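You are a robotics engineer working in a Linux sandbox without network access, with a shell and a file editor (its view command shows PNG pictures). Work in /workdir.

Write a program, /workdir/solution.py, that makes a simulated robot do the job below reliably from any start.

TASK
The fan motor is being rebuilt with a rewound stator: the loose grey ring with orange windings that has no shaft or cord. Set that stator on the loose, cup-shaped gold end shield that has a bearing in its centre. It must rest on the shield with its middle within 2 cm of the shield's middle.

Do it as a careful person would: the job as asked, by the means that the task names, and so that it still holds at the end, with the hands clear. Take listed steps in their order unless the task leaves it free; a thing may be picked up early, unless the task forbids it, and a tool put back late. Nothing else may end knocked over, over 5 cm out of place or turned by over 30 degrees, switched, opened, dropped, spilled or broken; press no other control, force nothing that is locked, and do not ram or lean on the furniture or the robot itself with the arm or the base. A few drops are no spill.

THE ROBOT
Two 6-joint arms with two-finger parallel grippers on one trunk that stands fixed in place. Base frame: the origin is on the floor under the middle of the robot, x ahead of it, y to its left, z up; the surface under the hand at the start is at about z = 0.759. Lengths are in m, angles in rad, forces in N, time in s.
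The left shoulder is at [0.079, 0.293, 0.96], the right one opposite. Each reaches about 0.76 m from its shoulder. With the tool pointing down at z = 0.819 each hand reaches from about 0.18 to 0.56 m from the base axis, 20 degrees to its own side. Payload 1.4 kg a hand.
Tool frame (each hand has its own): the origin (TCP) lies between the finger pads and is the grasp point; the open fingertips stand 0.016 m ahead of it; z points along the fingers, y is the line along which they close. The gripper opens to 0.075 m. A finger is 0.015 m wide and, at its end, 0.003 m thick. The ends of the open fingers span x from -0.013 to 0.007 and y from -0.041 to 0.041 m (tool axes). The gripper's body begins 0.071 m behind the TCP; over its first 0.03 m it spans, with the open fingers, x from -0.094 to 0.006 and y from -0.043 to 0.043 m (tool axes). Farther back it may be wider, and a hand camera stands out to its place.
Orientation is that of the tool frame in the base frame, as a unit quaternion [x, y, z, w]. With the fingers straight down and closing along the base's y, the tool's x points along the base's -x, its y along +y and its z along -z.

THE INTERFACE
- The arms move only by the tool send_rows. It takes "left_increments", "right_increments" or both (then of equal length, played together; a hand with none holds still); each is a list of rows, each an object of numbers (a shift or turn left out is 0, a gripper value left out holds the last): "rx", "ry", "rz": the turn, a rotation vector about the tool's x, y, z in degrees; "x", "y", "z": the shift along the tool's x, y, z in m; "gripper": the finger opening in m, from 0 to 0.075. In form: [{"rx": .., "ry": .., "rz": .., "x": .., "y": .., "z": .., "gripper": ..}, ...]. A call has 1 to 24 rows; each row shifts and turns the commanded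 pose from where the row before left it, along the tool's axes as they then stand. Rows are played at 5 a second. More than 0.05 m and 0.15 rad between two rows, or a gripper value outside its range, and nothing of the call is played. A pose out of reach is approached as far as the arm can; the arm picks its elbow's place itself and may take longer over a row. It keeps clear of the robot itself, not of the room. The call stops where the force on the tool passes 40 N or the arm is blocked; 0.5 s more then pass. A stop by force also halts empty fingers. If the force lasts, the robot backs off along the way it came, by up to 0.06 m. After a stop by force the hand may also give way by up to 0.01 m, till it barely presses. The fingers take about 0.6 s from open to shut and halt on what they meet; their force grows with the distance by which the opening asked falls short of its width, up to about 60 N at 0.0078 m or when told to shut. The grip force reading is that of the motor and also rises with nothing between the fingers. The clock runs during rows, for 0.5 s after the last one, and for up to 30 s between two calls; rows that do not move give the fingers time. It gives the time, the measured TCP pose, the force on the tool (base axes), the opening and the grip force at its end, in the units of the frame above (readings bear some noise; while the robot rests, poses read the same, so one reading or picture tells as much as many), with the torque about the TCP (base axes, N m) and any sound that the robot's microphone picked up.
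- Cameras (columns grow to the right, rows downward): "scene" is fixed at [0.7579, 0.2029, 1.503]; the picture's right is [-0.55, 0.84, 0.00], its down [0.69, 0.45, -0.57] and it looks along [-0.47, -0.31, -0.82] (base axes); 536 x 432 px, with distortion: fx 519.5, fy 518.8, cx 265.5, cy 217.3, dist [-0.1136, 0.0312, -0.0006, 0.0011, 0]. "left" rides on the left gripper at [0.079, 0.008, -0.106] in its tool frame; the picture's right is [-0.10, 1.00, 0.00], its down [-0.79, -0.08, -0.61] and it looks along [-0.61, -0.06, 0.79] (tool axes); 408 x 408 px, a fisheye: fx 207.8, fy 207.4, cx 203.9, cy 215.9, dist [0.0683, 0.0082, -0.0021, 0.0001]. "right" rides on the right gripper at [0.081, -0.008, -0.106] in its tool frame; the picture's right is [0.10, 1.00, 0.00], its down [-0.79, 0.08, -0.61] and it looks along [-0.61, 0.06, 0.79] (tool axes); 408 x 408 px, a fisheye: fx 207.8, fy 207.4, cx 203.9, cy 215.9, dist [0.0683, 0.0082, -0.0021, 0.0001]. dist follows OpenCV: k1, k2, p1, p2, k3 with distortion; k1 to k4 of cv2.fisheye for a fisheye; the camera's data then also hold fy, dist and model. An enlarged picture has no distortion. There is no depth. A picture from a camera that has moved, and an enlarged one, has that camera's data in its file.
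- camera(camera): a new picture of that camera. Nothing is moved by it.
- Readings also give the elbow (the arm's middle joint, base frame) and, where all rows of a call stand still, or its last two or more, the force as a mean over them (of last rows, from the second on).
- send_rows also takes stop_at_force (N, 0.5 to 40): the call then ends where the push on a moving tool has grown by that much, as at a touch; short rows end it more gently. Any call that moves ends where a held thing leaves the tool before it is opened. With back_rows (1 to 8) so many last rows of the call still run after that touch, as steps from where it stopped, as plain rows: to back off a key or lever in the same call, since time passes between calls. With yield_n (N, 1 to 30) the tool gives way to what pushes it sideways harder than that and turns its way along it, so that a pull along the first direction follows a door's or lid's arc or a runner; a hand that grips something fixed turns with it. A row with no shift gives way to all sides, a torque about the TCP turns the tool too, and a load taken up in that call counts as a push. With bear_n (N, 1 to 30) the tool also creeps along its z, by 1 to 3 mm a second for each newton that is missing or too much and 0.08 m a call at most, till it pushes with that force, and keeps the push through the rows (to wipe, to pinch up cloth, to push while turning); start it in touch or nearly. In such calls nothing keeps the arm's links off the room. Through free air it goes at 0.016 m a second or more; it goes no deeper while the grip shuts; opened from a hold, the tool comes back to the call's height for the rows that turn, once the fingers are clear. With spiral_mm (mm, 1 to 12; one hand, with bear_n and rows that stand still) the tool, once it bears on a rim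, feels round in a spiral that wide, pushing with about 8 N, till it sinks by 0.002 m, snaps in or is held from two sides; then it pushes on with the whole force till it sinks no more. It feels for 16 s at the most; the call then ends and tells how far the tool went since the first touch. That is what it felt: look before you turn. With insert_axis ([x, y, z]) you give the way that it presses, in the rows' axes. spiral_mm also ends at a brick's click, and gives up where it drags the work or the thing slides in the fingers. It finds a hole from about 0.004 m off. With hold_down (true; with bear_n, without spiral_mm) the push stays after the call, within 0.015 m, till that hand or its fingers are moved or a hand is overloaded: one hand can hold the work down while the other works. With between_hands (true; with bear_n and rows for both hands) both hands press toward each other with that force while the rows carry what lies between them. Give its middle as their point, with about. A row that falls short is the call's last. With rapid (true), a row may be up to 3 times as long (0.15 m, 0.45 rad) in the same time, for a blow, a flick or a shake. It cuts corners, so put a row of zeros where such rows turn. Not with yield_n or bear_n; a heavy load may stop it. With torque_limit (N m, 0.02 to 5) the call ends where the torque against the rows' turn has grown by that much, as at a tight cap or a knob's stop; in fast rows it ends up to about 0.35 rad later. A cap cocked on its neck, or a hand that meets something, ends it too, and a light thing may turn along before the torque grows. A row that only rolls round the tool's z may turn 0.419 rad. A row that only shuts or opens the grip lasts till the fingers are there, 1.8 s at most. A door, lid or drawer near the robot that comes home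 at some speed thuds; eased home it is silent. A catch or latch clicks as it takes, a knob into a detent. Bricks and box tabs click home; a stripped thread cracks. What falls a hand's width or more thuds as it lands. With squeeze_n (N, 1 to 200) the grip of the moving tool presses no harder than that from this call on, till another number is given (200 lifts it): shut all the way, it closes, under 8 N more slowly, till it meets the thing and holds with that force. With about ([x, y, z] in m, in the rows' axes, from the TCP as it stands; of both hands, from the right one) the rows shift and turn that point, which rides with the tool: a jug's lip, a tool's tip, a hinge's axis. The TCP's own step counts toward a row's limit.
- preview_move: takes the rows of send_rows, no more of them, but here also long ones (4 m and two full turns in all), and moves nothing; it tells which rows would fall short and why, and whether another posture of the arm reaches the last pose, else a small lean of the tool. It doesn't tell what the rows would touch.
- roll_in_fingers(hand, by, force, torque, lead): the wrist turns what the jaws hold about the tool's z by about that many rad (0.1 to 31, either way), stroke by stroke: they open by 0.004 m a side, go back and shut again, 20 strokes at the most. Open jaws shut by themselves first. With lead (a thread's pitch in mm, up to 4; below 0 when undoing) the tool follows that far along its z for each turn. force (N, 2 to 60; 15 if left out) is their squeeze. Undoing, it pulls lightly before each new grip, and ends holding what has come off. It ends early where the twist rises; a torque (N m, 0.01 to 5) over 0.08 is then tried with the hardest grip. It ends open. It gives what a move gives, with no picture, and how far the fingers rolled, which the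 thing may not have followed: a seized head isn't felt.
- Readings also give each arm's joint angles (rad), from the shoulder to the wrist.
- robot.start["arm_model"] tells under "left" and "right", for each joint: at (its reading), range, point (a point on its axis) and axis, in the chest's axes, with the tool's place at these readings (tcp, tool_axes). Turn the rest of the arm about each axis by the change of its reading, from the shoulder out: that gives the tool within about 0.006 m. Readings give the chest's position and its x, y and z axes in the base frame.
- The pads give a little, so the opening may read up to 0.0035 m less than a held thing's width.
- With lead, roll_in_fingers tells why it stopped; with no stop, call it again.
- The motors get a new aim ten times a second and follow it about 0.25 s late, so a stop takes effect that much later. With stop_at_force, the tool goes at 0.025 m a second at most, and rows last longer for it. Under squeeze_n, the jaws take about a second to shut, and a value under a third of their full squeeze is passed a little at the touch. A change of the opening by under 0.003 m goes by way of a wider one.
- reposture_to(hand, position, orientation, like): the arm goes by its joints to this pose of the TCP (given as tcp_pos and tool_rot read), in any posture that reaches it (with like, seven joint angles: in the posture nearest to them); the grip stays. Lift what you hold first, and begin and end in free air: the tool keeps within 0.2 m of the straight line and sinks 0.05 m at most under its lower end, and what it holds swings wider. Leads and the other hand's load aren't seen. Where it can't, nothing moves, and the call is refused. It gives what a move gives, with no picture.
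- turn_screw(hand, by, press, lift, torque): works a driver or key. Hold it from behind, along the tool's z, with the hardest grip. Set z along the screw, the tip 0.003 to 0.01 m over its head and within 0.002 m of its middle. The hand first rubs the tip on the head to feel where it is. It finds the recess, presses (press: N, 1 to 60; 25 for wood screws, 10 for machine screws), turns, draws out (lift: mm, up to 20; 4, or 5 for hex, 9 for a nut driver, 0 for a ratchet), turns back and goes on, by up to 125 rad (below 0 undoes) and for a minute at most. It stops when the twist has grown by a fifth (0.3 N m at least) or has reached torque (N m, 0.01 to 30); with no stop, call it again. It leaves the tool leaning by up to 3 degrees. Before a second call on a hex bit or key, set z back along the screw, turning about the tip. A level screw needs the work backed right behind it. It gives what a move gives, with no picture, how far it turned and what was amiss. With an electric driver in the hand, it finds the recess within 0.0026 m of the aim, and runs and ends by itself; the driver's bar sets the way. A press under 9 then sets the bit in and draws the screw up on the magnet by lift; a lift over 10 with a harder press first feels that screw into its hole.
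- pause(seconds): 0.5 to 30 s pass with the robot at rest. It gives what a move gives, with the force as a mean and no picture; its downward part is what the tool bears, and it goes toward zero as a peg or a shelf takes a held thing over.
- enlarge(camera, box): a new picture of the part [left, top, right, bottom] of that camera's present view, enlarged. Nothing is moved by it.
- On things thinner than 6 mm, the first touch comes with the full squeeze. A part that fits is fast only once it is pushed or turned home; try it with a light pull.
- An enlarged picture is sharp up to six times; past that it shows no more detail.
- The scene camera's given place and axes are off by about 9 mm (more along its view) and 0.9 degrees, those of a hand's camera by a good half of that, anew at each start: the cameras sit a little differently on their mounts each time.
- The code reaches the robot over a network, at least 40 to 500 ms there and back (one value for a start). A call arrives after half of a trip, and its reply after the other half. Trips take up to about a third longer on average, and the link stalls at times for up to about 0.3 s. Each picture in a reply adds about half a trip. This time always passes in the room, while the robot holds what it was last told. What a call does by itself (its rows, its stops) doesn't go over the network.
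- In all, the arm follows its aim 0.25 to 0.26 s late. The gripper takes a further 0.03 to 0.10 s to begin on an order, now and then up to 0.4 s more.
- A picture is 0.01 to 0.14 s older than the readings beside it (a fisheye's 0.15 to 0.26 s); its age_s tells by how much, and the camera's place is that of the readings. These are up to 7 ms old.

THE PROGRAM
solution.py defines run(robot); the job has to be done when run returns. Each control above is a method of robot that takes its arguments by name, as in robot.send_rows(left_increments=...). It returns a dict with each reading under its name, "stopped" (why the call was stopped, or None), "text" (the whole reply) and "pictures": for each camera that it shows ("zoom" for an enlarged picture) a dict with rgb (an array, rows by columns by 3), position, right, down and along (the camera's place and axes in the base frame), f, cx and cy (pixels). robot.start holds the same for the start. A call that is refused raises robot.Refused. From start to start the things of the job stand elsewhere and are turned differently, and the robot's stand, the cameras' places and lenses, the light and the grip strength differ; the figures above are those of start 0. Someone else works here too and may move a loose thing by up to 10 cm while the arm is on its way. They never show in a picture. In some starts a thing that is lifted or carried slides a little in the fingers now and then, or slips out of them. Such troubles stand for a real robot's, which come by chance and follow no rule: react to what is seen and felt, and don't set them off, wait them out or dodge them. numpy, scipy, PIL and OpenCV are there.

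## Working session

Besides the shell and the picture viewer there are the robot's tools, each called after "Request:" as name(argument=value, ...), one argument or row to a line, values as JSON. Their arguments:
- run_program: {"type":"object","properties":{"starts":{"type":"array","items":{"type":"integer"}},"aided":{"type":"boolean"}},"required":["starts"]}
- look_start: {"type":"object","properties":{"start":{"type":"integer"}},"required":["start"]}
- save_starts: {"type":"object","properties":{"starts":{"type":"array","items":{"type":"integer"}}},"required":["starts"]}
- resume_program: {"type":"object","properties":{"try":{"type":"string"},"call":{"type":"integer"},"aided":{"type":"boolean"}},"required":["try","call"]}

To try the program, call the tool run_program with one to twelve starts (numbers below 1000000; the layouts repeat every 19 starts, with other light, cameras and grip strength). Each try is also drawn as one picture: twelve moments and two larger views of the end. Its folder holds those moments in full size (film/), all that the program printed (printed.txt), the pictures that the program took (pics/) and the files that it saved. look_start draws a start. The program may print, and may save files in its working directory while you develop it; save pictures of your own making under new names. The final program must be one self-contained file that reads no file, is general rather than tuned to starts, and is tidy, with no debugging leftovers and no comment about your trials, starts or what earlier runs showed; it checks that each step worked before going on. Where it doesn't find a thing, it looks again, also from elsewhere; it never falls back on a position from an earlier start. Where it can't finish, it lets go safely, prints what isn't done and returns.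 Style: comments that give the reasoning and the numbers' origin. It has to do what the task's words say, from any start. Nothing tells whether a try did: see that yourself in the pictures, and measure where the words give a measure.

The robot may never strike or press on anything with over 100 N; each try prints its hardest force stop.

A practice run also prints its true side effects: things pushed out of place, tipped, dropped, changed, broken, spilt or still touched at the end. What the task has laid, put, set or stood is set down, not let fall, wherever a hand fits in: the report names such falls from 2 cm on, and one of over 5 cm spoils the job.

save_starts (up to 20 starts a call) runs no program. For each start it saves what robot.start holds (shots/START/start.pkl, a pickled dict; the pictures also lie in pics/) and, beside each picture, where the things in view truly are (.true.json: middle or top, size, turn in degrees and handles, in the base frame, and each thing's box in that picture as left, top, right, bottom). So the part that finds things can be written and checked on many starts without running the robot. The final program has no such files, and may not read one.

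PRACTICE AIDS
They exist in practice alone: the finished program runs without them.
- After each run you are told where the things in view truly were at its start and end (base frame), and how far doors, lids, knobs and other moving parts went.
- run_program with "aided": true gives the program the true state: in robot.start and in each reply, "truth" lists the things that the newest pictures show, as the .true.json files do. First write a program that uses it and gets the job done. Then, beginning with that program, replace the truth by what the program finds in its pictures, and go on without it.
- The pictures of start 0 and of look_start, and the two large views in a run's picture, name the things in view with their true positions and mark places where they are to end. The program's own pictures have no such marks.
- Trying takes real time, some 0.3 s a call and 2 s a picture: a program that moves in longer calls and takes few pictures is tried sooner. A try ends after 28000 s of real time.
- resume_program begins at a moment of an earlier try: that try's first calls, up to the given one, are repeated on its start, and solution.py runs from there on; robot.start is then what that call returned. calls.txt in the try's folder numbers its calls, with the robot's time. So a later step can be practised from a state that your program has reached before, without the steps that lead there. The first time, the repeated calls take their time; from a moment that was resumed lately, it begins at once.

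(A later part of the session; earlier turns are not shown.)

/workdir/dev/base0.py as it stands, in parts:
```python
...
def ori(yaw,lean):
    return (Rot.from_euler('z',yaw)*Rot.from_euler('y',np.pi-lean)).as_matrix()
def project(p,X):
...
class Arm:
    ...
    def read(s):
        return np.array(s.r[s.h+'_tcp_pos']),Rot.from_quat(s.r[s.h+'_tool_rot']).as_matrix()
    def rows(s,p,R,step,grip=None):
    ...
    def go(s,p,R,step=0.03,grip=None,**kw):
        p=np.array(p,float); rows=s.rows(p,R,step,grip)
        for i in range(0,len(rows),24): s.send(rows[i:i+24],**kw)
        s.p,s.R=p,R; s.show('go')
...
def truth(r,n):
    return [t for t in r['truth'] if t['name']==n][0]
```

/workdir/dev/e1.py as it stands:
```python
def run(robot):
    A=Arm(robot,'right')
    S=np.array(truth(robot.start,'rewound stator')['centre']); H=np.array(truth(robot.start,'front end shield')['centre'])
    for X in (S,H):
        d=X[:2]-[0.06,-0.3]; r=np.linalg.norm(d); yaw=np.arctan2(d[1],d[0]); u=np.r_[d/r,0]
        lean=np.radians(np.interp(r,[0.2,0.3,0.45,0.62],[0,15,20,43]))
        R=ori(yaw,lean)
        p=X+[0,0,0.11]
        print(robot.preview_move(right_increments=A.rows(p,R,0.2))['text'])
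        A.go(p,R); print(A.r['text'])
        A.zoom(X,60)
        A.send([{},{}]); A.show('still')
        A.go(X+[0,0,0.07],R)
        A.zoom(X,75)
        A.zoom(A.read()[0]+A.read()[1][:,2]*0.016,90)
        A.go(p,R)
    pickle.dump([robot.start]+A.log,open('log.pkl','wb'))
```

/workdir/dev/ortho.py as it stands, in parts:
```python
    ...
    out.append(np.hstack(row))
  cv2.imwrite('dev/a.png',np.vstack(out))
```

Request:
run_program(
  starts=[1,12],
  aided=true,
)

```text
start 1: the program crashed; ended at 2 s after 2 calls; force stops 0; side effects: none; picture: runs/003_start1/film.png
truly, at the start (base frame, m): rewound stator middle [0.268, -0.387, 0.782], turned 124.0 degrees; front end shield middle [0.309, -0.171, 0.771], turned -149.0 degrees; long self-tapping screw middle [0.529, -0.241, 0.763], turned -154.0 degrees; plain yoke clamp middle [0.568, -0.271, 0.763], turned 22.0 degrees; motor screw middle [0.569, -0.253, 0.763], turned 93.0 degrees; lead ends middle [0.664, -0.418, 0.761], turned -90.0 degrees; worn bearing middle [0.627, -0.058, 0.763], turned -90.0 degrees; left front guard clip middle [0.648, 0.042, 0.838], turned to 90.0 degrees (shut 0.0, open 90.0); cross-head screwdriver middle [0.705, -0.422, 0.771], turned 43.0 degrees; green motor lead middle [0.716, -0.354, 0.768]
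truly, at the end (base frame, m): rewound stator middle [0.268, -0.387, 0.782], turned 124.0 degrees; front end shield middle [0.309, -0.171, 0.771], turned -149.0 degrees; steel-bushed yoke clamp middle [0.632, -0.504, 0.763], turned -40.0 degrees; worn bearing middle [0.627, -0.058, 0.763], turned -90.0 degrees; left front guard clip middle [0.648, 0.042, 0.838], turned to 90.0 degrees (shut 0.0, open 90.0); lead ends middle [0.664, -0.418, 0.761], turned -90.0 degrees; cross-head screwdriver middle [0.705, -0.422, 0.771], turned 43.0 degrees
truly, parts that move: left front guard clip turns from 0 (shut) to 90 (open) degrees: 90 at the start, 90 to 90 on the way, 90 at the end
every row is in reach
go t 1.9 cmd [ 0.268 -0.387  0.892] err [ 0.8  0.7 -0.9] [0.  0.4 0.8] F [2.0, 0.1, -0.1] op 0.075 0.1 None []
clock: 1.9
left_tcp_pos: [0.2672, -0.0474, 0.9635]
left_tool_rot: [0.002, 1.0, -0.004, -0.002]
left_wrist_force: [-1.0, 1.1, 0.2]
left_ft_torque: [0.0, -0.01, -0.03]
left_opening: 0.0754
left_gripper_force: 0.0
left_joint angles: [0.942, 0.641, 0.0, 1.044, 1.454, 1.564, 0.939]
left_elbow: [0.1624, 0.1552, 1.1693]
right_tcp_pos: [0.2688, -0.3863, 0.8911]
right_tool_rot: [0.19, 0.981, -0.007, 0.029]
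right_wrist_force: [2.0, 0.1, -0.1]
right_ft_torque: [0.01, 0.02, 0.0]
right_opening: 0.075
right_gripper_force: 0.1
right_joint angles: [-0.389, 0.0, 0.0, 2.178, 0.904, 1.571, -0.007]
right_elbow: [0.0788, -0.3086, 1.225]
right joints allow a turn about the tool's z of: [2.094, -2.094]
chest position: [-0.0001, 0.0002, 0.96]
chest axes: [[1.0, 0.0, 0.0], [0.0, 1.0, 0.0], [0.0, 0.0, 1.0]]
Traceback (most recent call last):
  File "solution.py", line 58, in run
    A.zoom(X,60)
    ~~~~~~^^^^^^
  File "solution.py", line 44, in zoom
    u,v=project(s.r['pictures'][cam],X)
                ~~~~~~~~~~~~~~~^^^^^
KeyError: 'right'

start 12: the program crashed; ended at 3 s after 2 calls; force stops 0; side effects: none; picture: runs/003_start12/film.png
truly, at the start (base frame, m): rewound stator middle [0.62, -0.037, 0.782], turned 9.0 degrees; front end shield middle [0.39, 0.035, 0.771], turned 50.0 degrees; left front guard clip middle [0.534, 0.453, 0.838], turned to 90.0 degrees (shut 0.0, open 90.0); worn bearing middle [0.59, 0.367, 0.763], turned -45.0 degrees; motor screw middle [0.687, 0.188, 0.763], turned 138.0 degrees; plain yoke clamp middle [0.699, 0.175, 0.763], turned 67.0 degrees
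truly, at the end (base frame, m): rewound stator middle [0.62, -0.037, 0.782], turned 9.0 degrees; front end shield middle [0.39, 0.035, 0.771], turned 50.0 degrees; long self-tapping screw middle [0.65, 0.169, 0.763], turned -109.0 degrees; plain yoke clamp middle [0.699, 0.175, 0.763], turned 67.0 degrees; motor screw middle [0.687, 0.188, 0.763], turned 138.0 degrees; cross-head screwdriver middle [0.903, 0.164, 0.771], turned 88.0 degrees; fibre spacer middle [0.767, 0.251, 0.761], turned -70.0 degrees; green motor lead middle [0.862, 0.221, 0.768]; left front guard clip middle [0.534, 0.453, 0.838], turned to 90.0 degrees (shut 0.0, open 90.0); worn bearing middle [0.59, 0.367, 0.763], turned -45.0 degrees; rotor shaft middle [0.864, 0.303, 0.797], turned to 0.0 degrees (shut 0.0, open 360.0); wound stator middle [0.861, 0.305, 0.797], turned -46.0 degrees; meter switch middle [1.008, -0.208, 0.782], turned to 0.0 degrees (shut 0.0, open 90.0); rear end shield middle [0.84, 0.328, 0.797], turned -46.0 degrees; fan capacitor middle [0.996, 0.171, 0.769], turned 23.0 degrees
truly, parts that move: left front guard clip turns from 0 (shut) to 90 (open) degrees: 90 at the start, 90 to 90 on the way, 90 at the end; rotor shaft turns from 0 (shut) to 360 (open) degrees: 0 at the start, 0 to 0 on the way, 0 at the end; meter switch turns from 0 (shut) to 90 (open) degrees: 0 at the start, 0 to 0 on the way, 0 at the end
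every row is in reach
go t 3.4 cmd [ 0.62  -0.037  0.892] err [1.2 3.1 5.9] [ 0.2 -0.5 -0.1] F [7.2, 3.2, 1.7] op 0.0751 0.0 None []
clock: 3.4
left_tcp_pos: [0.3167, 0.106, 0.9638]
left_tool_rot: [0.002, 1.0, -0.01, 0.005]
left_wrist_force: [0.7, 0.1, 0.0]
left_ft_torque: [0.01, -0.02, 0.02]
left_opening: 0.0751
left_gripper_force: 0.1
left_joint angles: [0.569, 0.312, 0.0, 1.525, 1.285, 1.56, 0.565]
left_elbow: [0.1448, 0.2452, 1.2131]
right_tcp_pos: [0.6212, -0.0339, 0.8979]
right_tool_rot: [-0.202, 0.907, 0.08, 0.361]
right_wrist_force: [7.2, 3.2, 1.7]
right_ft_torque: [-0.05, 0.09, -0.11]
right_opening: 0.0751
right_gripper_force: 0.0
right_joint angles: [0.443, 0.956, 0.0, 0.894, 0.534, 1.576, 0.005]
right_elbow: [0.2733, -0.1979, 1.1103]
right joints allow a turn about the tool's z of: [2.094, -2.094]
chest position: [-0.0001, 0.0001, 0.96]
chest axes: [[1.0, 0.0, 0.0], [0.0, 1.0, 0.0], [0.0, 0.0, 1.0]]
Traceback (most recent call last):
  File "solution.py", line 58, in run
    A.zoom(X,60)
    ~~~~~~^^^^^^
  File "solution.py", line 44, in zoom
    u,v=project(s.r['pictures'][cam],X)
                ~~~~~~~~~~~~~~~^^^^^
KeyError: 'right'
```

```bash
cd /workdir; python3 - <<'E'
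s=open('dev/base0.py').read()
s=s.replace("u,v=project(s.r['pictures'][cam],X)","r=s.robot.camera(camera=cam); s.log.append(r); u,v=project(r['pictures'][cam],X)")
open('dev/base0.py','w').write(s)
s=open('dev/e1.py').read()
s=s.replace("; print(A.r['text'])","")
open('dev/e1.py','w').write(s)
E
cat dev/base0.py dev/e1.py > solution.py
```

```text
(no output)
```

Request:
run_program(
  starts=[1,12],
  aided=true,
)

```text
start 1: the program ran to its end; ended at 19 s after 22 calls; force stops 0; side effects: none; picture: runs/004_start1/film.png
truly, at the start (base frame, m): rewound stator middle [0.268, -0.387, 0.782], turned 124.0 degrees; front end shield middle [0.309, -0.171, 0.771], turned -149.0 degrees; long self-tapping screw middle [0.529, -0.241, 0.763], turned -154.0 degrees; plain yoke clamp middle [0.568, -0.271, 0.763], turned 22.0 degrees; motor screw middle [0.569, -0.253, 0.763], turned 93.0 degrees; lead ends middle [0.664, -0.418, 0.761], turned -90.0 degrees; worn bearing middle [0.627, -0.058, 0.763], turned -90.0 degrees; left front guard clip middle [0.648, 0.042, 0.838], turned to 90.0 degrees (shut 0.0, open 90.0); cross-head screwdriver middle [0.705, -0.422, 0.771], turned 43.0 degrees; green motor lead middle [0.716, -0.354, 0.768]
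truly, at the end (base frame, m): rewound stator middle [0.268, -0.387, 0.782], turned 124.0 degrees; front end shield middle [0.309, -0.171, 0.771], turned -149.0 degrees; long self-tapping screw middle [0.529, -0.241, 0.763], turned -154.0 degrees; motor screw middle [0.569, -0.253, 0.763], turned 93.0 degrees; plain yoke clamp middle [0.568, -0.271, 0.763], turned 22.0 degrees; worn bearing middle [0.627, -0.058, 0.763], turned -90.0 degrees; left front guard clip middle [0.648, 0.042, 0.838], turned to 90.0 degrees (shut 0.0, open 90.0); lead ends middle [0.664, -0.418, 0.761], turned -90.0 degrees; motor cover middle [0.714, -0.014, 0.865], turned -3.0 degrees
truly, parts that move: left front guard clip turns from 0 (shut) to 90 (open) degrees: 90 at the start, 90 to 90 on the way, 90 at the end
every row is in reach
go t 1.9 cmd [ 0.268 -0.387  0.892] err [ 0.6  0.2 -0.7] [0.1 0.4 0.4] F [3.1, -0.7, 0.2] op 0.075 0.0 None []
still t 4.1 cmd [ 0.268 -0.387  0.892] err [ 0.4  0.2 -0.7] [0.2 0.5 0.4] F [4.0, -0.5, 0.2] op 0.075 0.0 None []
go t 5.4 cmd [ 0.268 -0.387  0.852] err [ 0.4 -0.7  3.6] [-0.2 -0.3  0.2] F [1.6, 0.2, 1.6] op 0.075 0.2 None []
go t 8.6 cmd [ 0.268 -0.387  0.892] err [-3.   0.6 -2.7] [0.2 0.7 0.2] F [-1.5, 1.0, -3.3] op 0.075 0.0 None []
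right hand would fall short: row 8 (row 8: the arm would meet the other arm; short by 0.01 m and 0.035 rad; no clear posture reaches the last pose from here; it does with the tool turned by [0.227, 0.122, 0.052] rad about the base axes)
go t 11.5 cmd [ 0.309 -0.171  0.881] err [ -5.  -12.1  -0.1] [ 0.1  0.7 -2.7] F [-2.0, -1.0, -0.2] op 0.075 0.1 None []
still t 13.7 cmd [ 0.309 -0.171  0.881] err [ -4.9 -12.1   0. ] [ 0.2  0.7 -2.6] F [-1.6, -1.2, -1.1] op 0.075 0.0 None []
go t 15.0 cmd [ 0.309 -0.171  0.841] err [ 0.1 -9.4  3.6] [ 0.5 -0.  -2.6] F [0.1, -0.6, 2.2] op 0.075 0.1 None []
go t 18.4 cmd [ 0.309 -0.171  0.881] err [ -2.9 -11.   -3. ] [-0.1  1.  -2.5] F [-1.0, -0.9, -2.0] op 0.075 0.0 None []

start 12: the program ran to its end; ended at 18 s after 22 calls; force stops 0; side effects: none; picture: runs/004_start12/film.png
truly, at the start (base frame, m): rewound stator middle [0.62, -0.037, 0.782], turned 9.0 degrees; front end shield middle [0.39, 0.035, 0.771], turned 50.0 degrees; left front guard clip middle [0.534, 0.453, 0.838], turned to 90.0 degrees (shut 0.0, open 90.0); worn bearing middle [0.59, 0.367, 0.763], turned -45.0 degrees; motor screw middle [0.687, 0.188, 0.763], turned 138.0 degrees; plain yoke clamp middle [0.699, 0.175, 0.763], turned 67.0 degrees
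truly, at the end (base frame, m): rewound stator middle [0.62, -0.037, 0.782], turned 9.0 degrees; front end shield middle [0.39, 0.035, 0.771], turned 50.0 degrees; long self-tapping screw middle [0.65, 0.169, 0.763], turned -109.0 degrees; motor screw middle [0.687, 0.188, 0.763], turned 138.0 degrees; plain yoke clamp middle [0.699, 0.175, 0.763], turned 67.0 degrees; worn bearing middle [0.59, 0.367, 0.763], turned -45.0 degrees; left front guard clip middle [0.534, 0.453, 0.838], turned to 90.0 degrees (shut 0.0, open 90.0); fibre spacer middle [0.767, 0.251, 0.761], turned -70.0 degrees
truly, parts that move: left front guard clip turns from 0 (shut) to 90 (open) degrees: 90 at the start, 90 to 90 on the way, 90 at the end; rotor shaft turns from 0 (shut) to 360 (open) degrees: 0 at the start, 0 to 0 on the way, 0 at the end; meter switch turns from 0 (shut) to 90 (open) degrees: 0 at the start, 0 to 0 on the way, 0 at the end
every row is in reach
go t 3.3 cmd [ 0.62  -0.037  0.892] err [0.5 1.9 5.3] [ 0.  -0.3 -0.1] F [3.7, 2.1, 1.1] op 0.0751 0.0 None []
still t 5.3 cmd [ 0.62  -0.037  0.892] err [0.6 1.9 5. ] [ 0.  -0.4 -0.3] F [-1.7, -0.7, 0.3] op 0.0751 0.0 None []
go t 6.5 cmd [ 0.62  -0.037  0.852] err [2.2 3.1 9.2] [ 0.3 -0.8 -0.2] F [0.7, 1.5, 1.3] op 0.0751 0.0 None []
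go t 9.3 cmd [ 0.62  -0.037  0.892] err [ -1.2  -0.2 -13.2] [-0.5  0.8 -0.2] F [4.9, 2.3, -2.0] op 0.0751 0.1 None []
right hand would fall short: row 4, 5 (row 4: the arm would meet the other arm; short by 0.008 m and 0.017 rad; no clear posture reaches the last pose from here; it does with the tool turned by [0.175, 0.175, 0.105] rad about the base axes)
go t 12.2 cmd [0.39  0.035 0.881] err [ 52.3 -18.9  -2.2] [ 2.2 -3.2 -4.3] F [-2.1, -2.1, -0.6] op 0.0751 0.1 None []
still t 14.2 cmd [0.39  0.035 0.881] err [ 52.1 -19.   -2. ] [ 2.2 -3.2 -4.3] F [1.9, 1.1, -1.3] op 0.0751 0.1 None []
go t 15.3 cmd [0.39  0.035 0.841] err [ 54.4 -15.6  10.6] [ 3.  -4.  -4.3] F [0.5, -0.4, 2.5] op 0.0751 0.2 None []
go t 18.1 cmd [0.39  0.035 0.881] err [ 48.4 -19.6 -16.2] [ 1.6 -2.5 -4.1] F [0.9, -0.6, -2.7] op 0.0751 0.1 None []
```

```bash
cd /workdir; cat > dev/pics.py <<'E'
import cv2,glob,numpy as np,sys
# usage: pics.py size cols globs...
sz=int(sys.argv[1]); cols=int(sys.argv[2]); fs=[f for g in sys.argv[3:] for f in sorted(glob.glob(g))]
ims=[]
for f in fs:
    im=cv2.imread(f); k=sz/max(im.shape[:2]); im=cv2.resize(im,None,fx=k,fy=k,interpolation=cv2.INTER_AREA if k<1 else cv2.INTER_CUBIC)
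    c=np.zeros((sz,sz,3),np.uint8); c[:im.shape[0],:im.shape[1]]=im[:sz,:sz]; p=f.split('/'); cv2.putText(c,p[1][-7:]+' '+p[-1][:-4],(3,14),0,.45,(0,255,0),1); ims.append(c)
while len(ims)%cols: ims.append(ims[0]*0)
cv2.imwrite('dev/a.png',np.vstack([np.hstack(ims[i:i+cols]) for i in range(0,len(ims),cols)]))
E
ls runs/004_start1 runs/004_start1/pics | tr '\n' ' '; python3 dev/pics.py 400 4 'runs/004_start1/pics/*zoom.png' 'runs/004_start12/pics/*zoom.png'; cat runs/004_start1/pics/*zoom.json | head -c 600
```

```text
runs/004_start1: calls.txt film film.png log.pkl pics printed.txt solution.py  runs/004_start1/pics: 000_left.json 000_left.png 000_right.json 000_right.png 000_scene.json 000_scene.png 003_right.json 003_right.png 004_zoom.json 004_zoom.png 008_right.json 008_right.png 009_zoom.json 009_zoom.png 010_right.json 010_right.png 011_zoom.json 011_zoom.png 016_right.json 016_right.png 017_zoom.json 017_zoom.png 020_right.json 020_right.png 021_zoom.json 021_zoom.png 022_right.json 022_right.png 023_zoom.json 023_zoom.png {"position": [0.187, -0.3611, 0.993], "right": [0.2883, 0.9575, -0.0069], "down": [0.7234, -0.213, 0.6568], "along": [0.6274, -0.1943, -0.7541], "f": 609.1, "cx": 207.0, "cy": 436.9, "age_s": 0.257}{"position": [0.1852, -0.3612, 0.9552], "right": [0.2915, 0.9565, -0.0086], "down": [0.7136, -0.2115, 0.6678], "along": [0.637, -0.2008, -0.7443], "f": 485.6, "cx": 203.5, "cy": 358.9, "age_s": 0.242}{"position": [0.1852, -0.3612, 0.9552], "right": [0.2915, 0.9565, -0.0085], "down": [0.7137, -0.2115, 0.6677], "along": [0.6368, -0.2008, -0.7444], "f": 414.4, "cx": 206.1, "cy": 245.6, "age_s": 0.257}{
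```

View /workdir/dev/a.png

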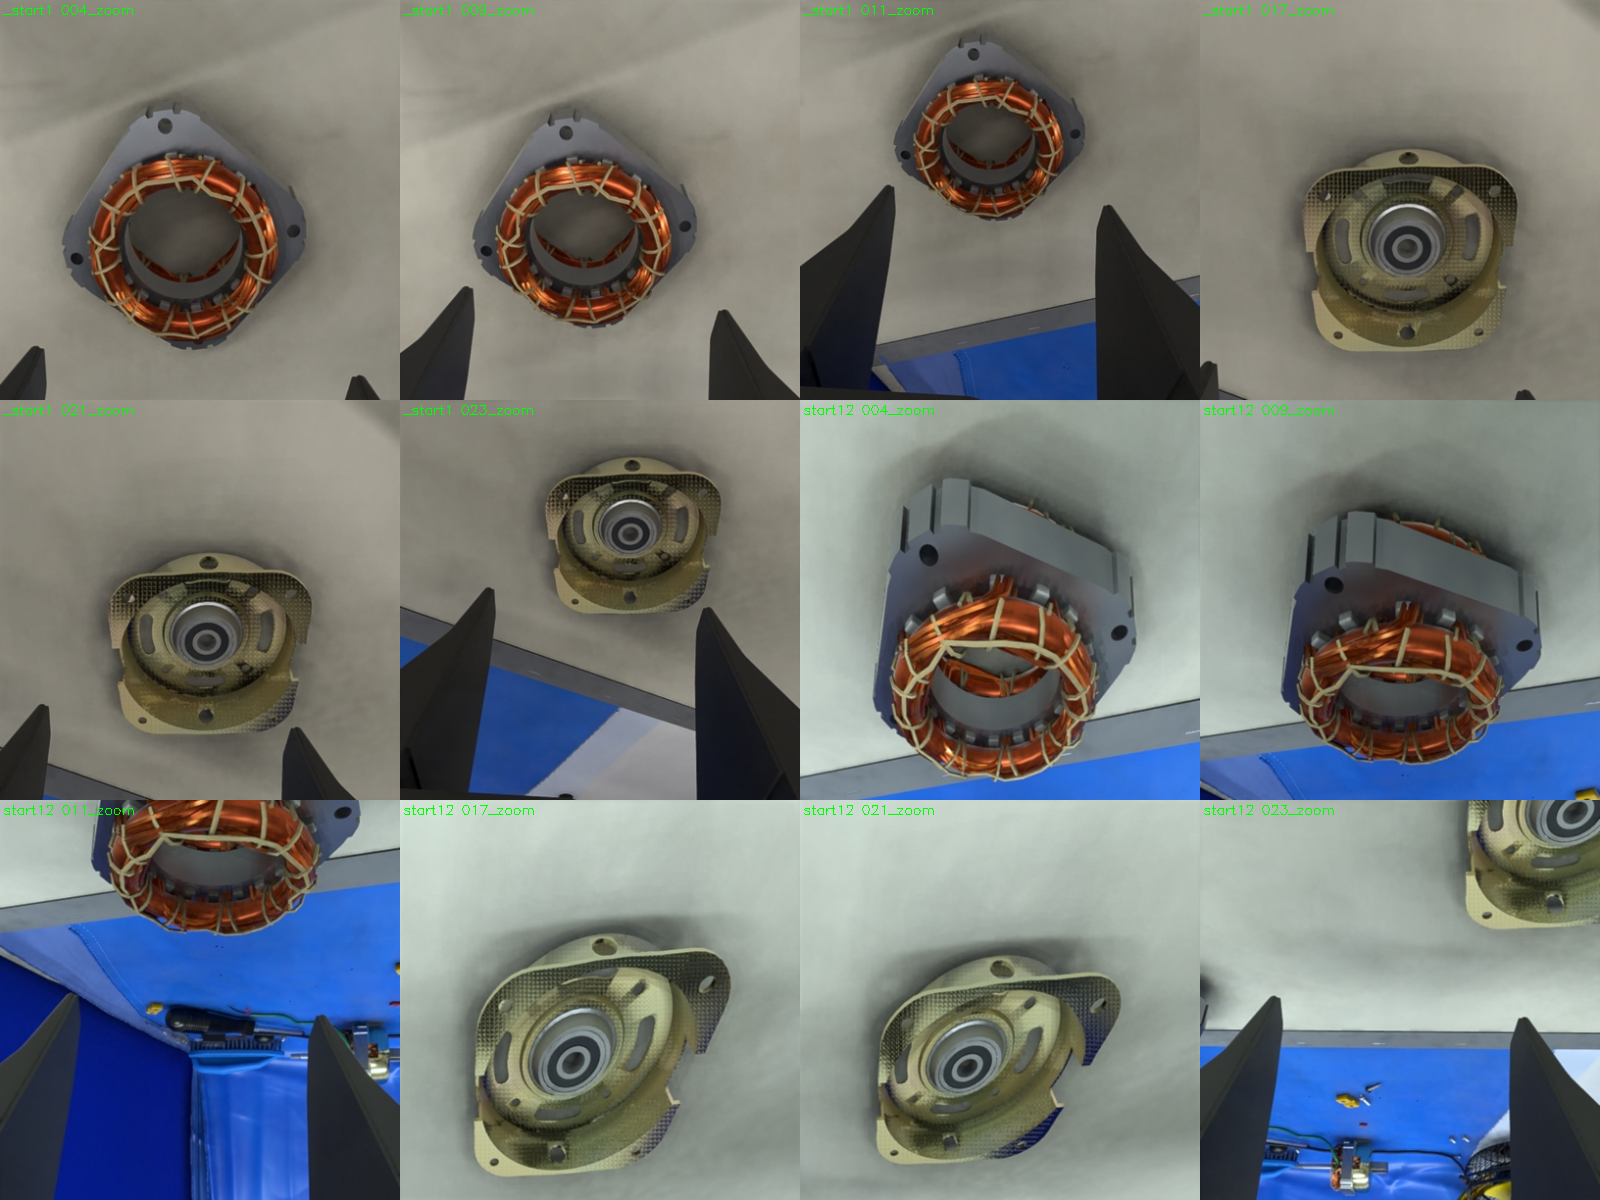

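```bash
cd /workdir; cat > dev/m1.py <<'E'
import sys; sys.path.insert(0,'dev')
from ortho import *
def load(f):
    p={k:(np.array(v) if isinstance(v,list) else v) for k,v in json.load(open(f+'.json')).items()}; p['rgb']=cv2.imread(f+'.png')[:,:,::-1].copy(); return p
def rect(p,c,yaw,z,half=0.055,res=0.00014):
    g=np.arange(-half,half,res); a,b=np.meshgrid(g,-g); y=np.radians(yaw)
    X=np.stack([c[0]+a*np.cos(y)-b*np.sin(y),c[1]+a*np.sin(y)+b*np.cos(y),a*0+z],-1)
    uv=project(p,X).astype(np.float32); im=cv2.remap(p['rgb'],uv[...,0],uv[...,1],cv2.INTER_CUBIC)[:,:,::-1].copy()
    for t in np.arange(-0.05,0.051,0.01):
        for s in np.arange(-0.05,0.051,0.01): cv2.drawMarker(im,(int((t+half)/res),int((s+half)/res)),(0,255,0),cv2.MARKER_CROSS,6,1)
    return im
if __name__=='__main__':
    a=rect(load('runs/002_start0/pics/001_zoom'),[0.558,-0.098],14,0.79)
    b=rect(load('runs/002_start0/pics/002_zoom'),[0.45,0.059],143,0.783)
    c=rect(load('runs/002_start9/pics/001_zoom'),[0.231,-0.455],165,0.79,)
    d=rect(load('runs/002_start9/pics/002_zoom'),[0.363,-0.173],-5,0.783)
    cv2.imwrite('dev/a.png',np.vstack([np.hstack([a,b]),np.hstack([c,d])]))
E
python3 dev/m1.py
```

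```text
(no output)
```

View /workdir/dev/a.png

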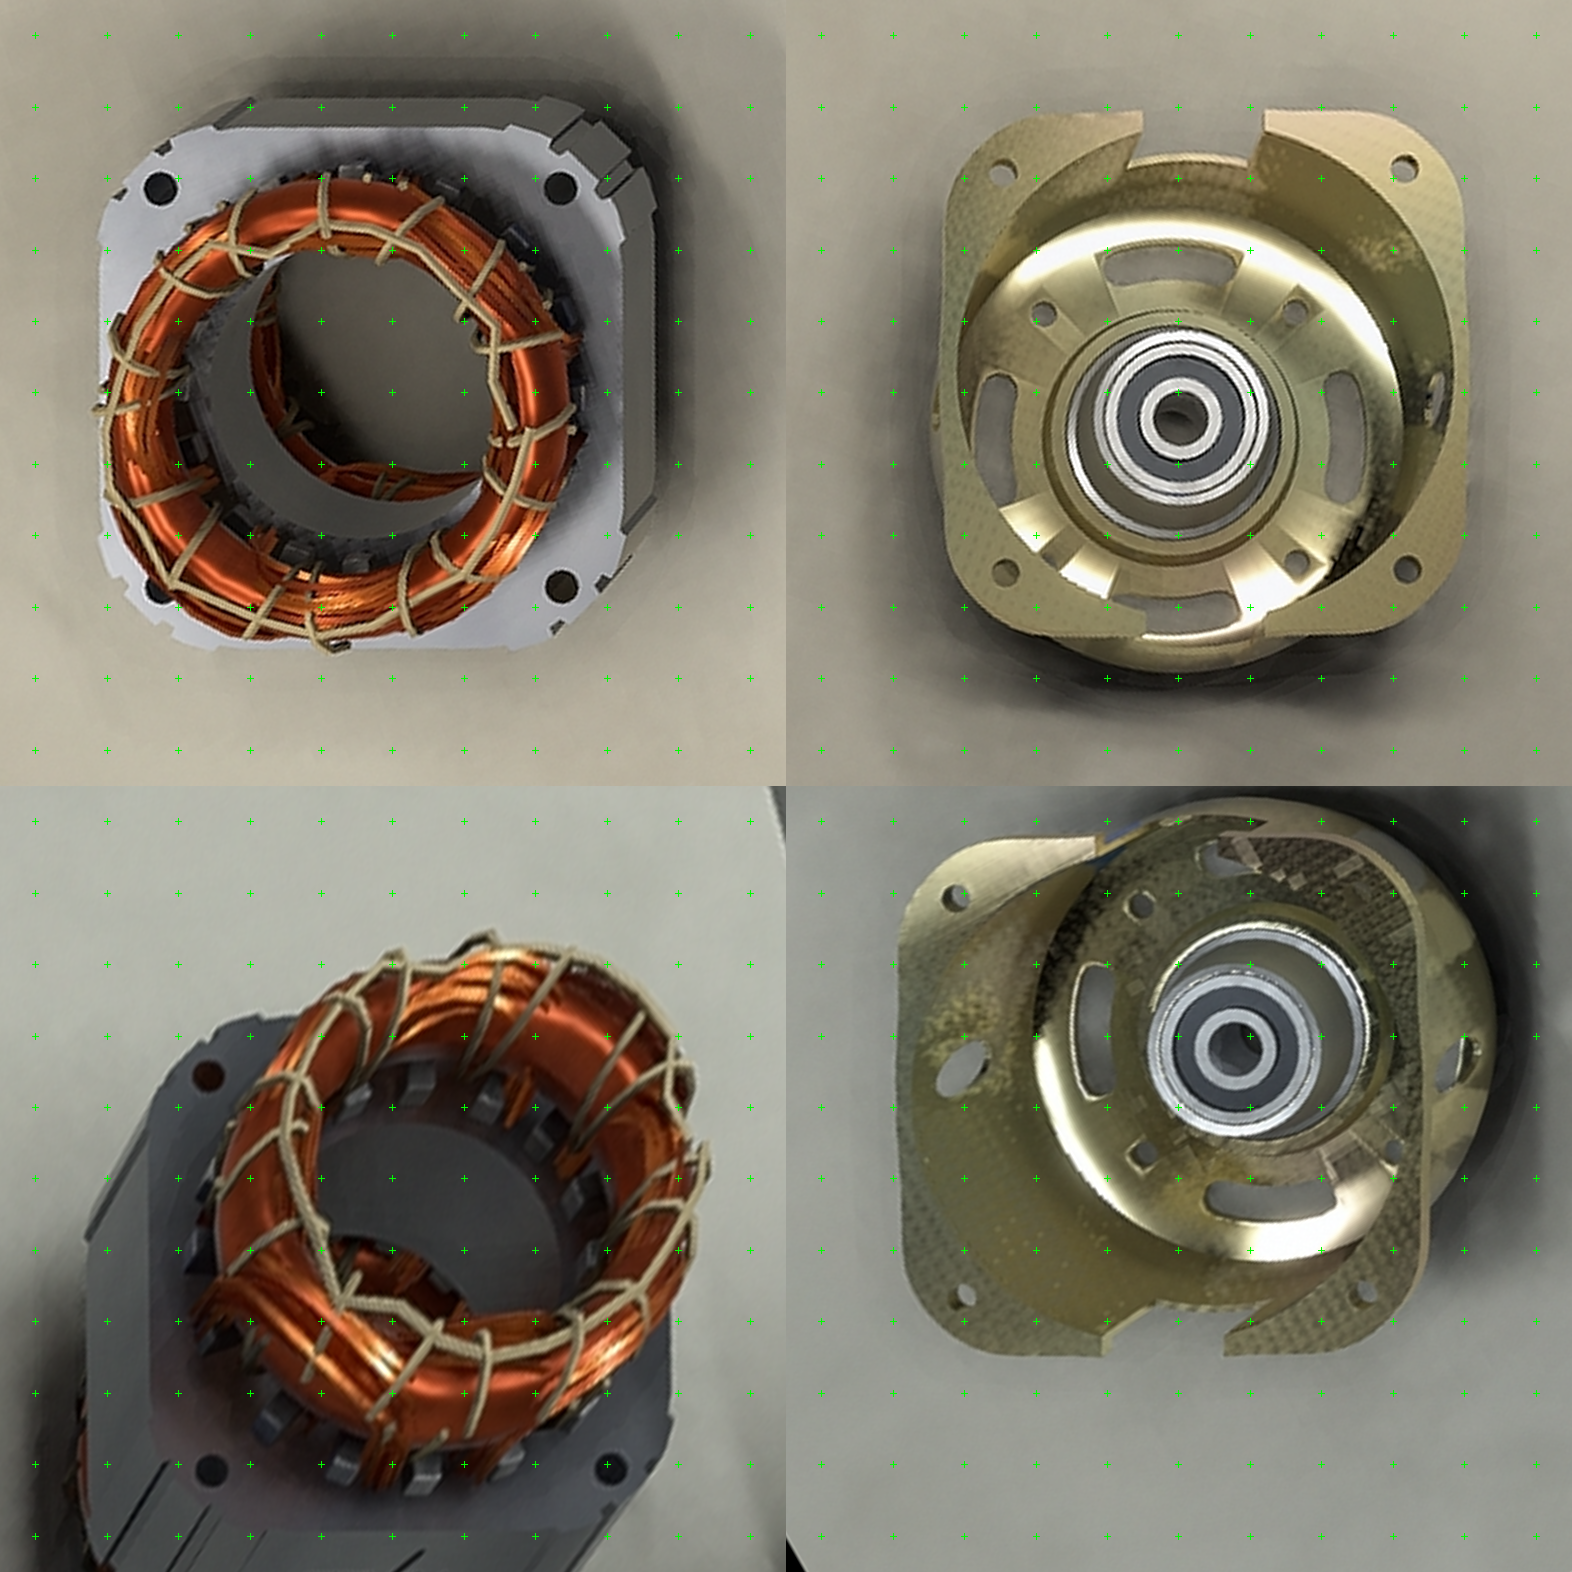

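```bash
cd /workdir; cat > dev/e2.py <<'E'
def run(robot):
    L=Arm(robot,'left'); A=Arm(robot,'right')
    b=np.radians(-55)
    p=np.array([0.06+0.13*np.cos(b),0.3+0.13*np.sin(b),1.12]); R=ori(b,np.radians(15))
    print(robot.preview_move(left_increments=L.rows(p,R,0.2))['text'])
    L.go(p,R); A.r=L.r; print(L.r['left_joint angles'])
    S=np.array(truth(robot.start,'rewound stator')['centre']); H=np.array(truth(robot.start,'front end shield')['centre'])
    rec=[]; A.show=lambda t: rec.append((A.p.copy(),A.R.copy(),A.r))
    pics=[]
    for n,X in enumerate((S,H)):
        d=X[:2]-[0.06,-0.3]; r=np.linalg.norm(d); yaw=np.arctan2(d[1],d[0]); u=np.r_[d/r,0]; w=np.array([-u[1],u[0],0]); z=np.array([0,0,1.])
        lean=np.radians(np.interp(r,[0.2,0.3,0.45,0.62],[0,15,20,43]))
        R=ori(yaw,lean)
        p=X+[0,0,0.11]
        print(robot.preview_move(right_increments=A.rows(p,R,0.2))['text'])
        def shot():
            c=robot.camera(camera='right'); pc=c['pictures']['right']; u0,v0=project(pc,X); half=207*0.075/np.linalg.norm(pc['position']-X)
            zz=robot.enlarge(camera='right',box=[int(max(0,u0-half)),int(max(0,v0-half)),int(u0+half),int(v0+half)])
            pics.append((n,A.r,pc,zz['pictures']['zoom'],zz['truth']))
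        A.go(p+0.03*z,R); shot()
        A.go(p,R); shot()
        for ax,amp in ((z,-0.008),(w,0.004),(u,0.004)):
            for k in (1,2,3,4,5,4,3,2,1,0):
                A.go(p+ax*amp*k,R)
                if k==5: shot()
            shot()
        A.go(p+0.02*z,R)
    pickle.dump((robot.start,rec,pics),open('log.pkl','wb'))
E
cat dev/base0.py dev/e2.py > solution.py
```

```text
(no output)
```

Request:
run_program(
  starts=[7,16,2],
  aided=true,
)

```text
start 7: the program ran to its end; ended at 62 s after 102 calls; force stops 0; side effects: none; picture: runs/005_start7/film.png
truly, at the start (base frame, m): rewound stator middle [0.215, -0.377, 0.782], turned 171.0 degrees; front end shield middle [0.259, -0.176, 0.771], turned -155.0 degrees; plain yoke clamp middle [0.568, -0.271, 0.763], turned 22.0 degrees
truly, at the end (base frame, m): rewound stator middle [0.215, -0.377, 0.782], turned 171.0 degrees; front end shield middle [0.259, -0.176, 0.771], turned -155.0 degrees; plain yoke clamp middle [0.568, -0.271, 0.763], turned 22.0 degrees
left hand would fall short: row 7, 8, 9 (row 7: joint 4 at its end (1 is at the shoulder); short by 0.023 m and 0.07 rad; no clear posture reaches the last pose from here; it does with the tool turned by [-0.436, -0.297, 0.0] rad about the base axes)
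go t 2.4 cmd [0.1346 0.1935 1.12  ] err [ 43.0351 -70.4102 -48.5   ] [ 1.8  4.3 17. ] F [2.5, -3.7, 3.7] op 0.075 0.1 None []
[0.942, -0.169, 0.0, 1.593, 1.531, 1.592, 0.281]
every row is in reach
every row is in reach

start 16: the program ran to its end; ended at 97 s after 102 calls; force stops 0; side effects: none; picture: runs/005_start16/film.png
truly, at the start (base frame, m): rewound stator middle [0.483, -0.083, 0.782], turned 155.0 degrees; front end shield middle [0.38, 0.218, 0.771], turned -130.0 degrees; left front guard clip middle [0.499, 0.488, 0.838], turned to 90.0 degrees (shut 0.0, open 90.0); worn bearing middle [0.555, 0.402, 0.763], turned -45.0 degrees; plain yoke clamp middle [0.664, 0.211, 0.763], turned 67.0 degrees; motor cover middle [0.585, 0.495, 0.865], turned 42.0 degrees; motor cowl middle [0.633, 0.5, 0.815], turned -50.0 degrees
truly, at the end (base frame, m): rewound stator middle [0.483, -0.083, 0.782], turned 155.0 degrees; front end shield middle [0.38, 0.218, 0.771], turned -130.0 degrees; long self-tapping screw middle [0.615, 0.204, 0.763], turned -109.0 degrees; motor screw middle [0.652, 0.224, 0.763], turned 138.0 degrees; plain yoke clamp middle [0.664, 0.211, 0.763], turned 67.0 degrees; left front guard clip middle [0.499, 0.488, 0.838], turned to 90.0 degrees (shut 0.0, open 90.0); motor cover middle [0.585, 0.495, 0.865], turned 42.0 degrees; motor cowl middle [0.633, 0.5, 0.815], turned -50.0 degrees; rear fan guard middle [0.621, 0.565, 0.835], turned -44.0 degrees; fan yoke middle [0.622, 0.562, 0.817], turned -6.0 degrees
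truly, parts that move: left front guard clip turns from 0 (shut) to 90 (open) degrees: 90 at the start, 90 to 90 on the way, 90 at the end
left hand would fall short: row 6, 7, 8, 9 (row 6: joint 4 at its end (1 is at the shoulder); short by 0.007 m and 0.017 rad; no clear posture reaches the last pose from here; it does with the tool turned by [-0.436, -0.297, 0.0] rad about the base axes)
go t 2.3 cmd [0.1346 0.1935 1.12  ] err [ 72.7351   1.5898 -61.4   ] [ 2.8  5.1 20.2] F [-0.4, 0.3, -2.4] op 0.0751 0.0 None []
[0.593, -0.274, 0.0, 1.726, 1.525, 1.541, -0.007]
every row is in reach
every row is in reach

start 2: the program ran to its end; ended at 81 s after 102 calls; force stops 0; side effects: none; picture: runs/005_start2/film.png
truly, at the start (base frame, m): rewound stator middle [0.625, -0.107, 0.782], turned 2.0 degrees; front end shield middle [0.359, 0.123, 0.771], turned -68.0 degrees; long self-tapping screw middle [0.615, 0.204, 0.763], turned -109.0 degrees; left front guard clip middle [0.499, 0.488, 0.838], turned to 90.0 degrees (shut 0.0, open 90.0); worn bearing middle [0.555, 0.402, 0.763], turned -45.0 degrees; plain yoke clamp middle [0.664, 0.211, 0.763], turned 67.0 degrees; motor cover middle [0.585, 0.495, 0.865], turned 42.0 degrees; motor cowl middle [0.633, 0.5, 0.815], turned -50.0 degrees
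truly, at the end (base frame, m): rewound stator middle [0.625, -0.107, 0.782], turned 2.0 degrees; front end shield middle [0.359, 0.123, 0.771], turned -68.0 degrees; long self-tapping screw middle [0.615, 0.204, 0.763], turned -109.0 degrees; plain yoke clamp middle [0.664, 0.211, 0.763], turned 67.0 degrees; worn bearing middle [0.555, 0.402, 0.763], turned -45.0 degrees; left front guard clip middle [0.499, 0.488, 0.838], turned to 90.0 degrees (shut 0.0, open 90.0); motor cover middle [0.585, 0.495, 0.865], turned 42.0 degrees
truly, parts that move: left front guard clip turns from 0 (shut) to 90 (open) degrees: 90 at the start, 90 to 90 on the way, 90 at the end; meter switch turns from 0 (shut) to 90 (open) degrees: 0 at the start, 0 to 0 on the way, 0 at the end
left hand would fall short: row 6, 7, 8, 9 (row 6: joint 4 at its end (1 is at the shoulder); short by 0.006 m and 0.017 rad; no clear posture reaches the last pose from here; it does with the tool turned by [-0.436, -0.297, 0.0] rad about the base axes)
go t 2.1 cmd [0.1346 0.1935 1.12  ] err [ 75.4351  -1.8102 -59.6   ] [ 2.7  5.  19.5] F [2.6, 1.4, -0.1] op 0.0749 0.0 None []
[0.599, -0.258, 0.0, 1.707, 1.527, 1.538, -0.014]
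every row is in reach
every row is in reach
```

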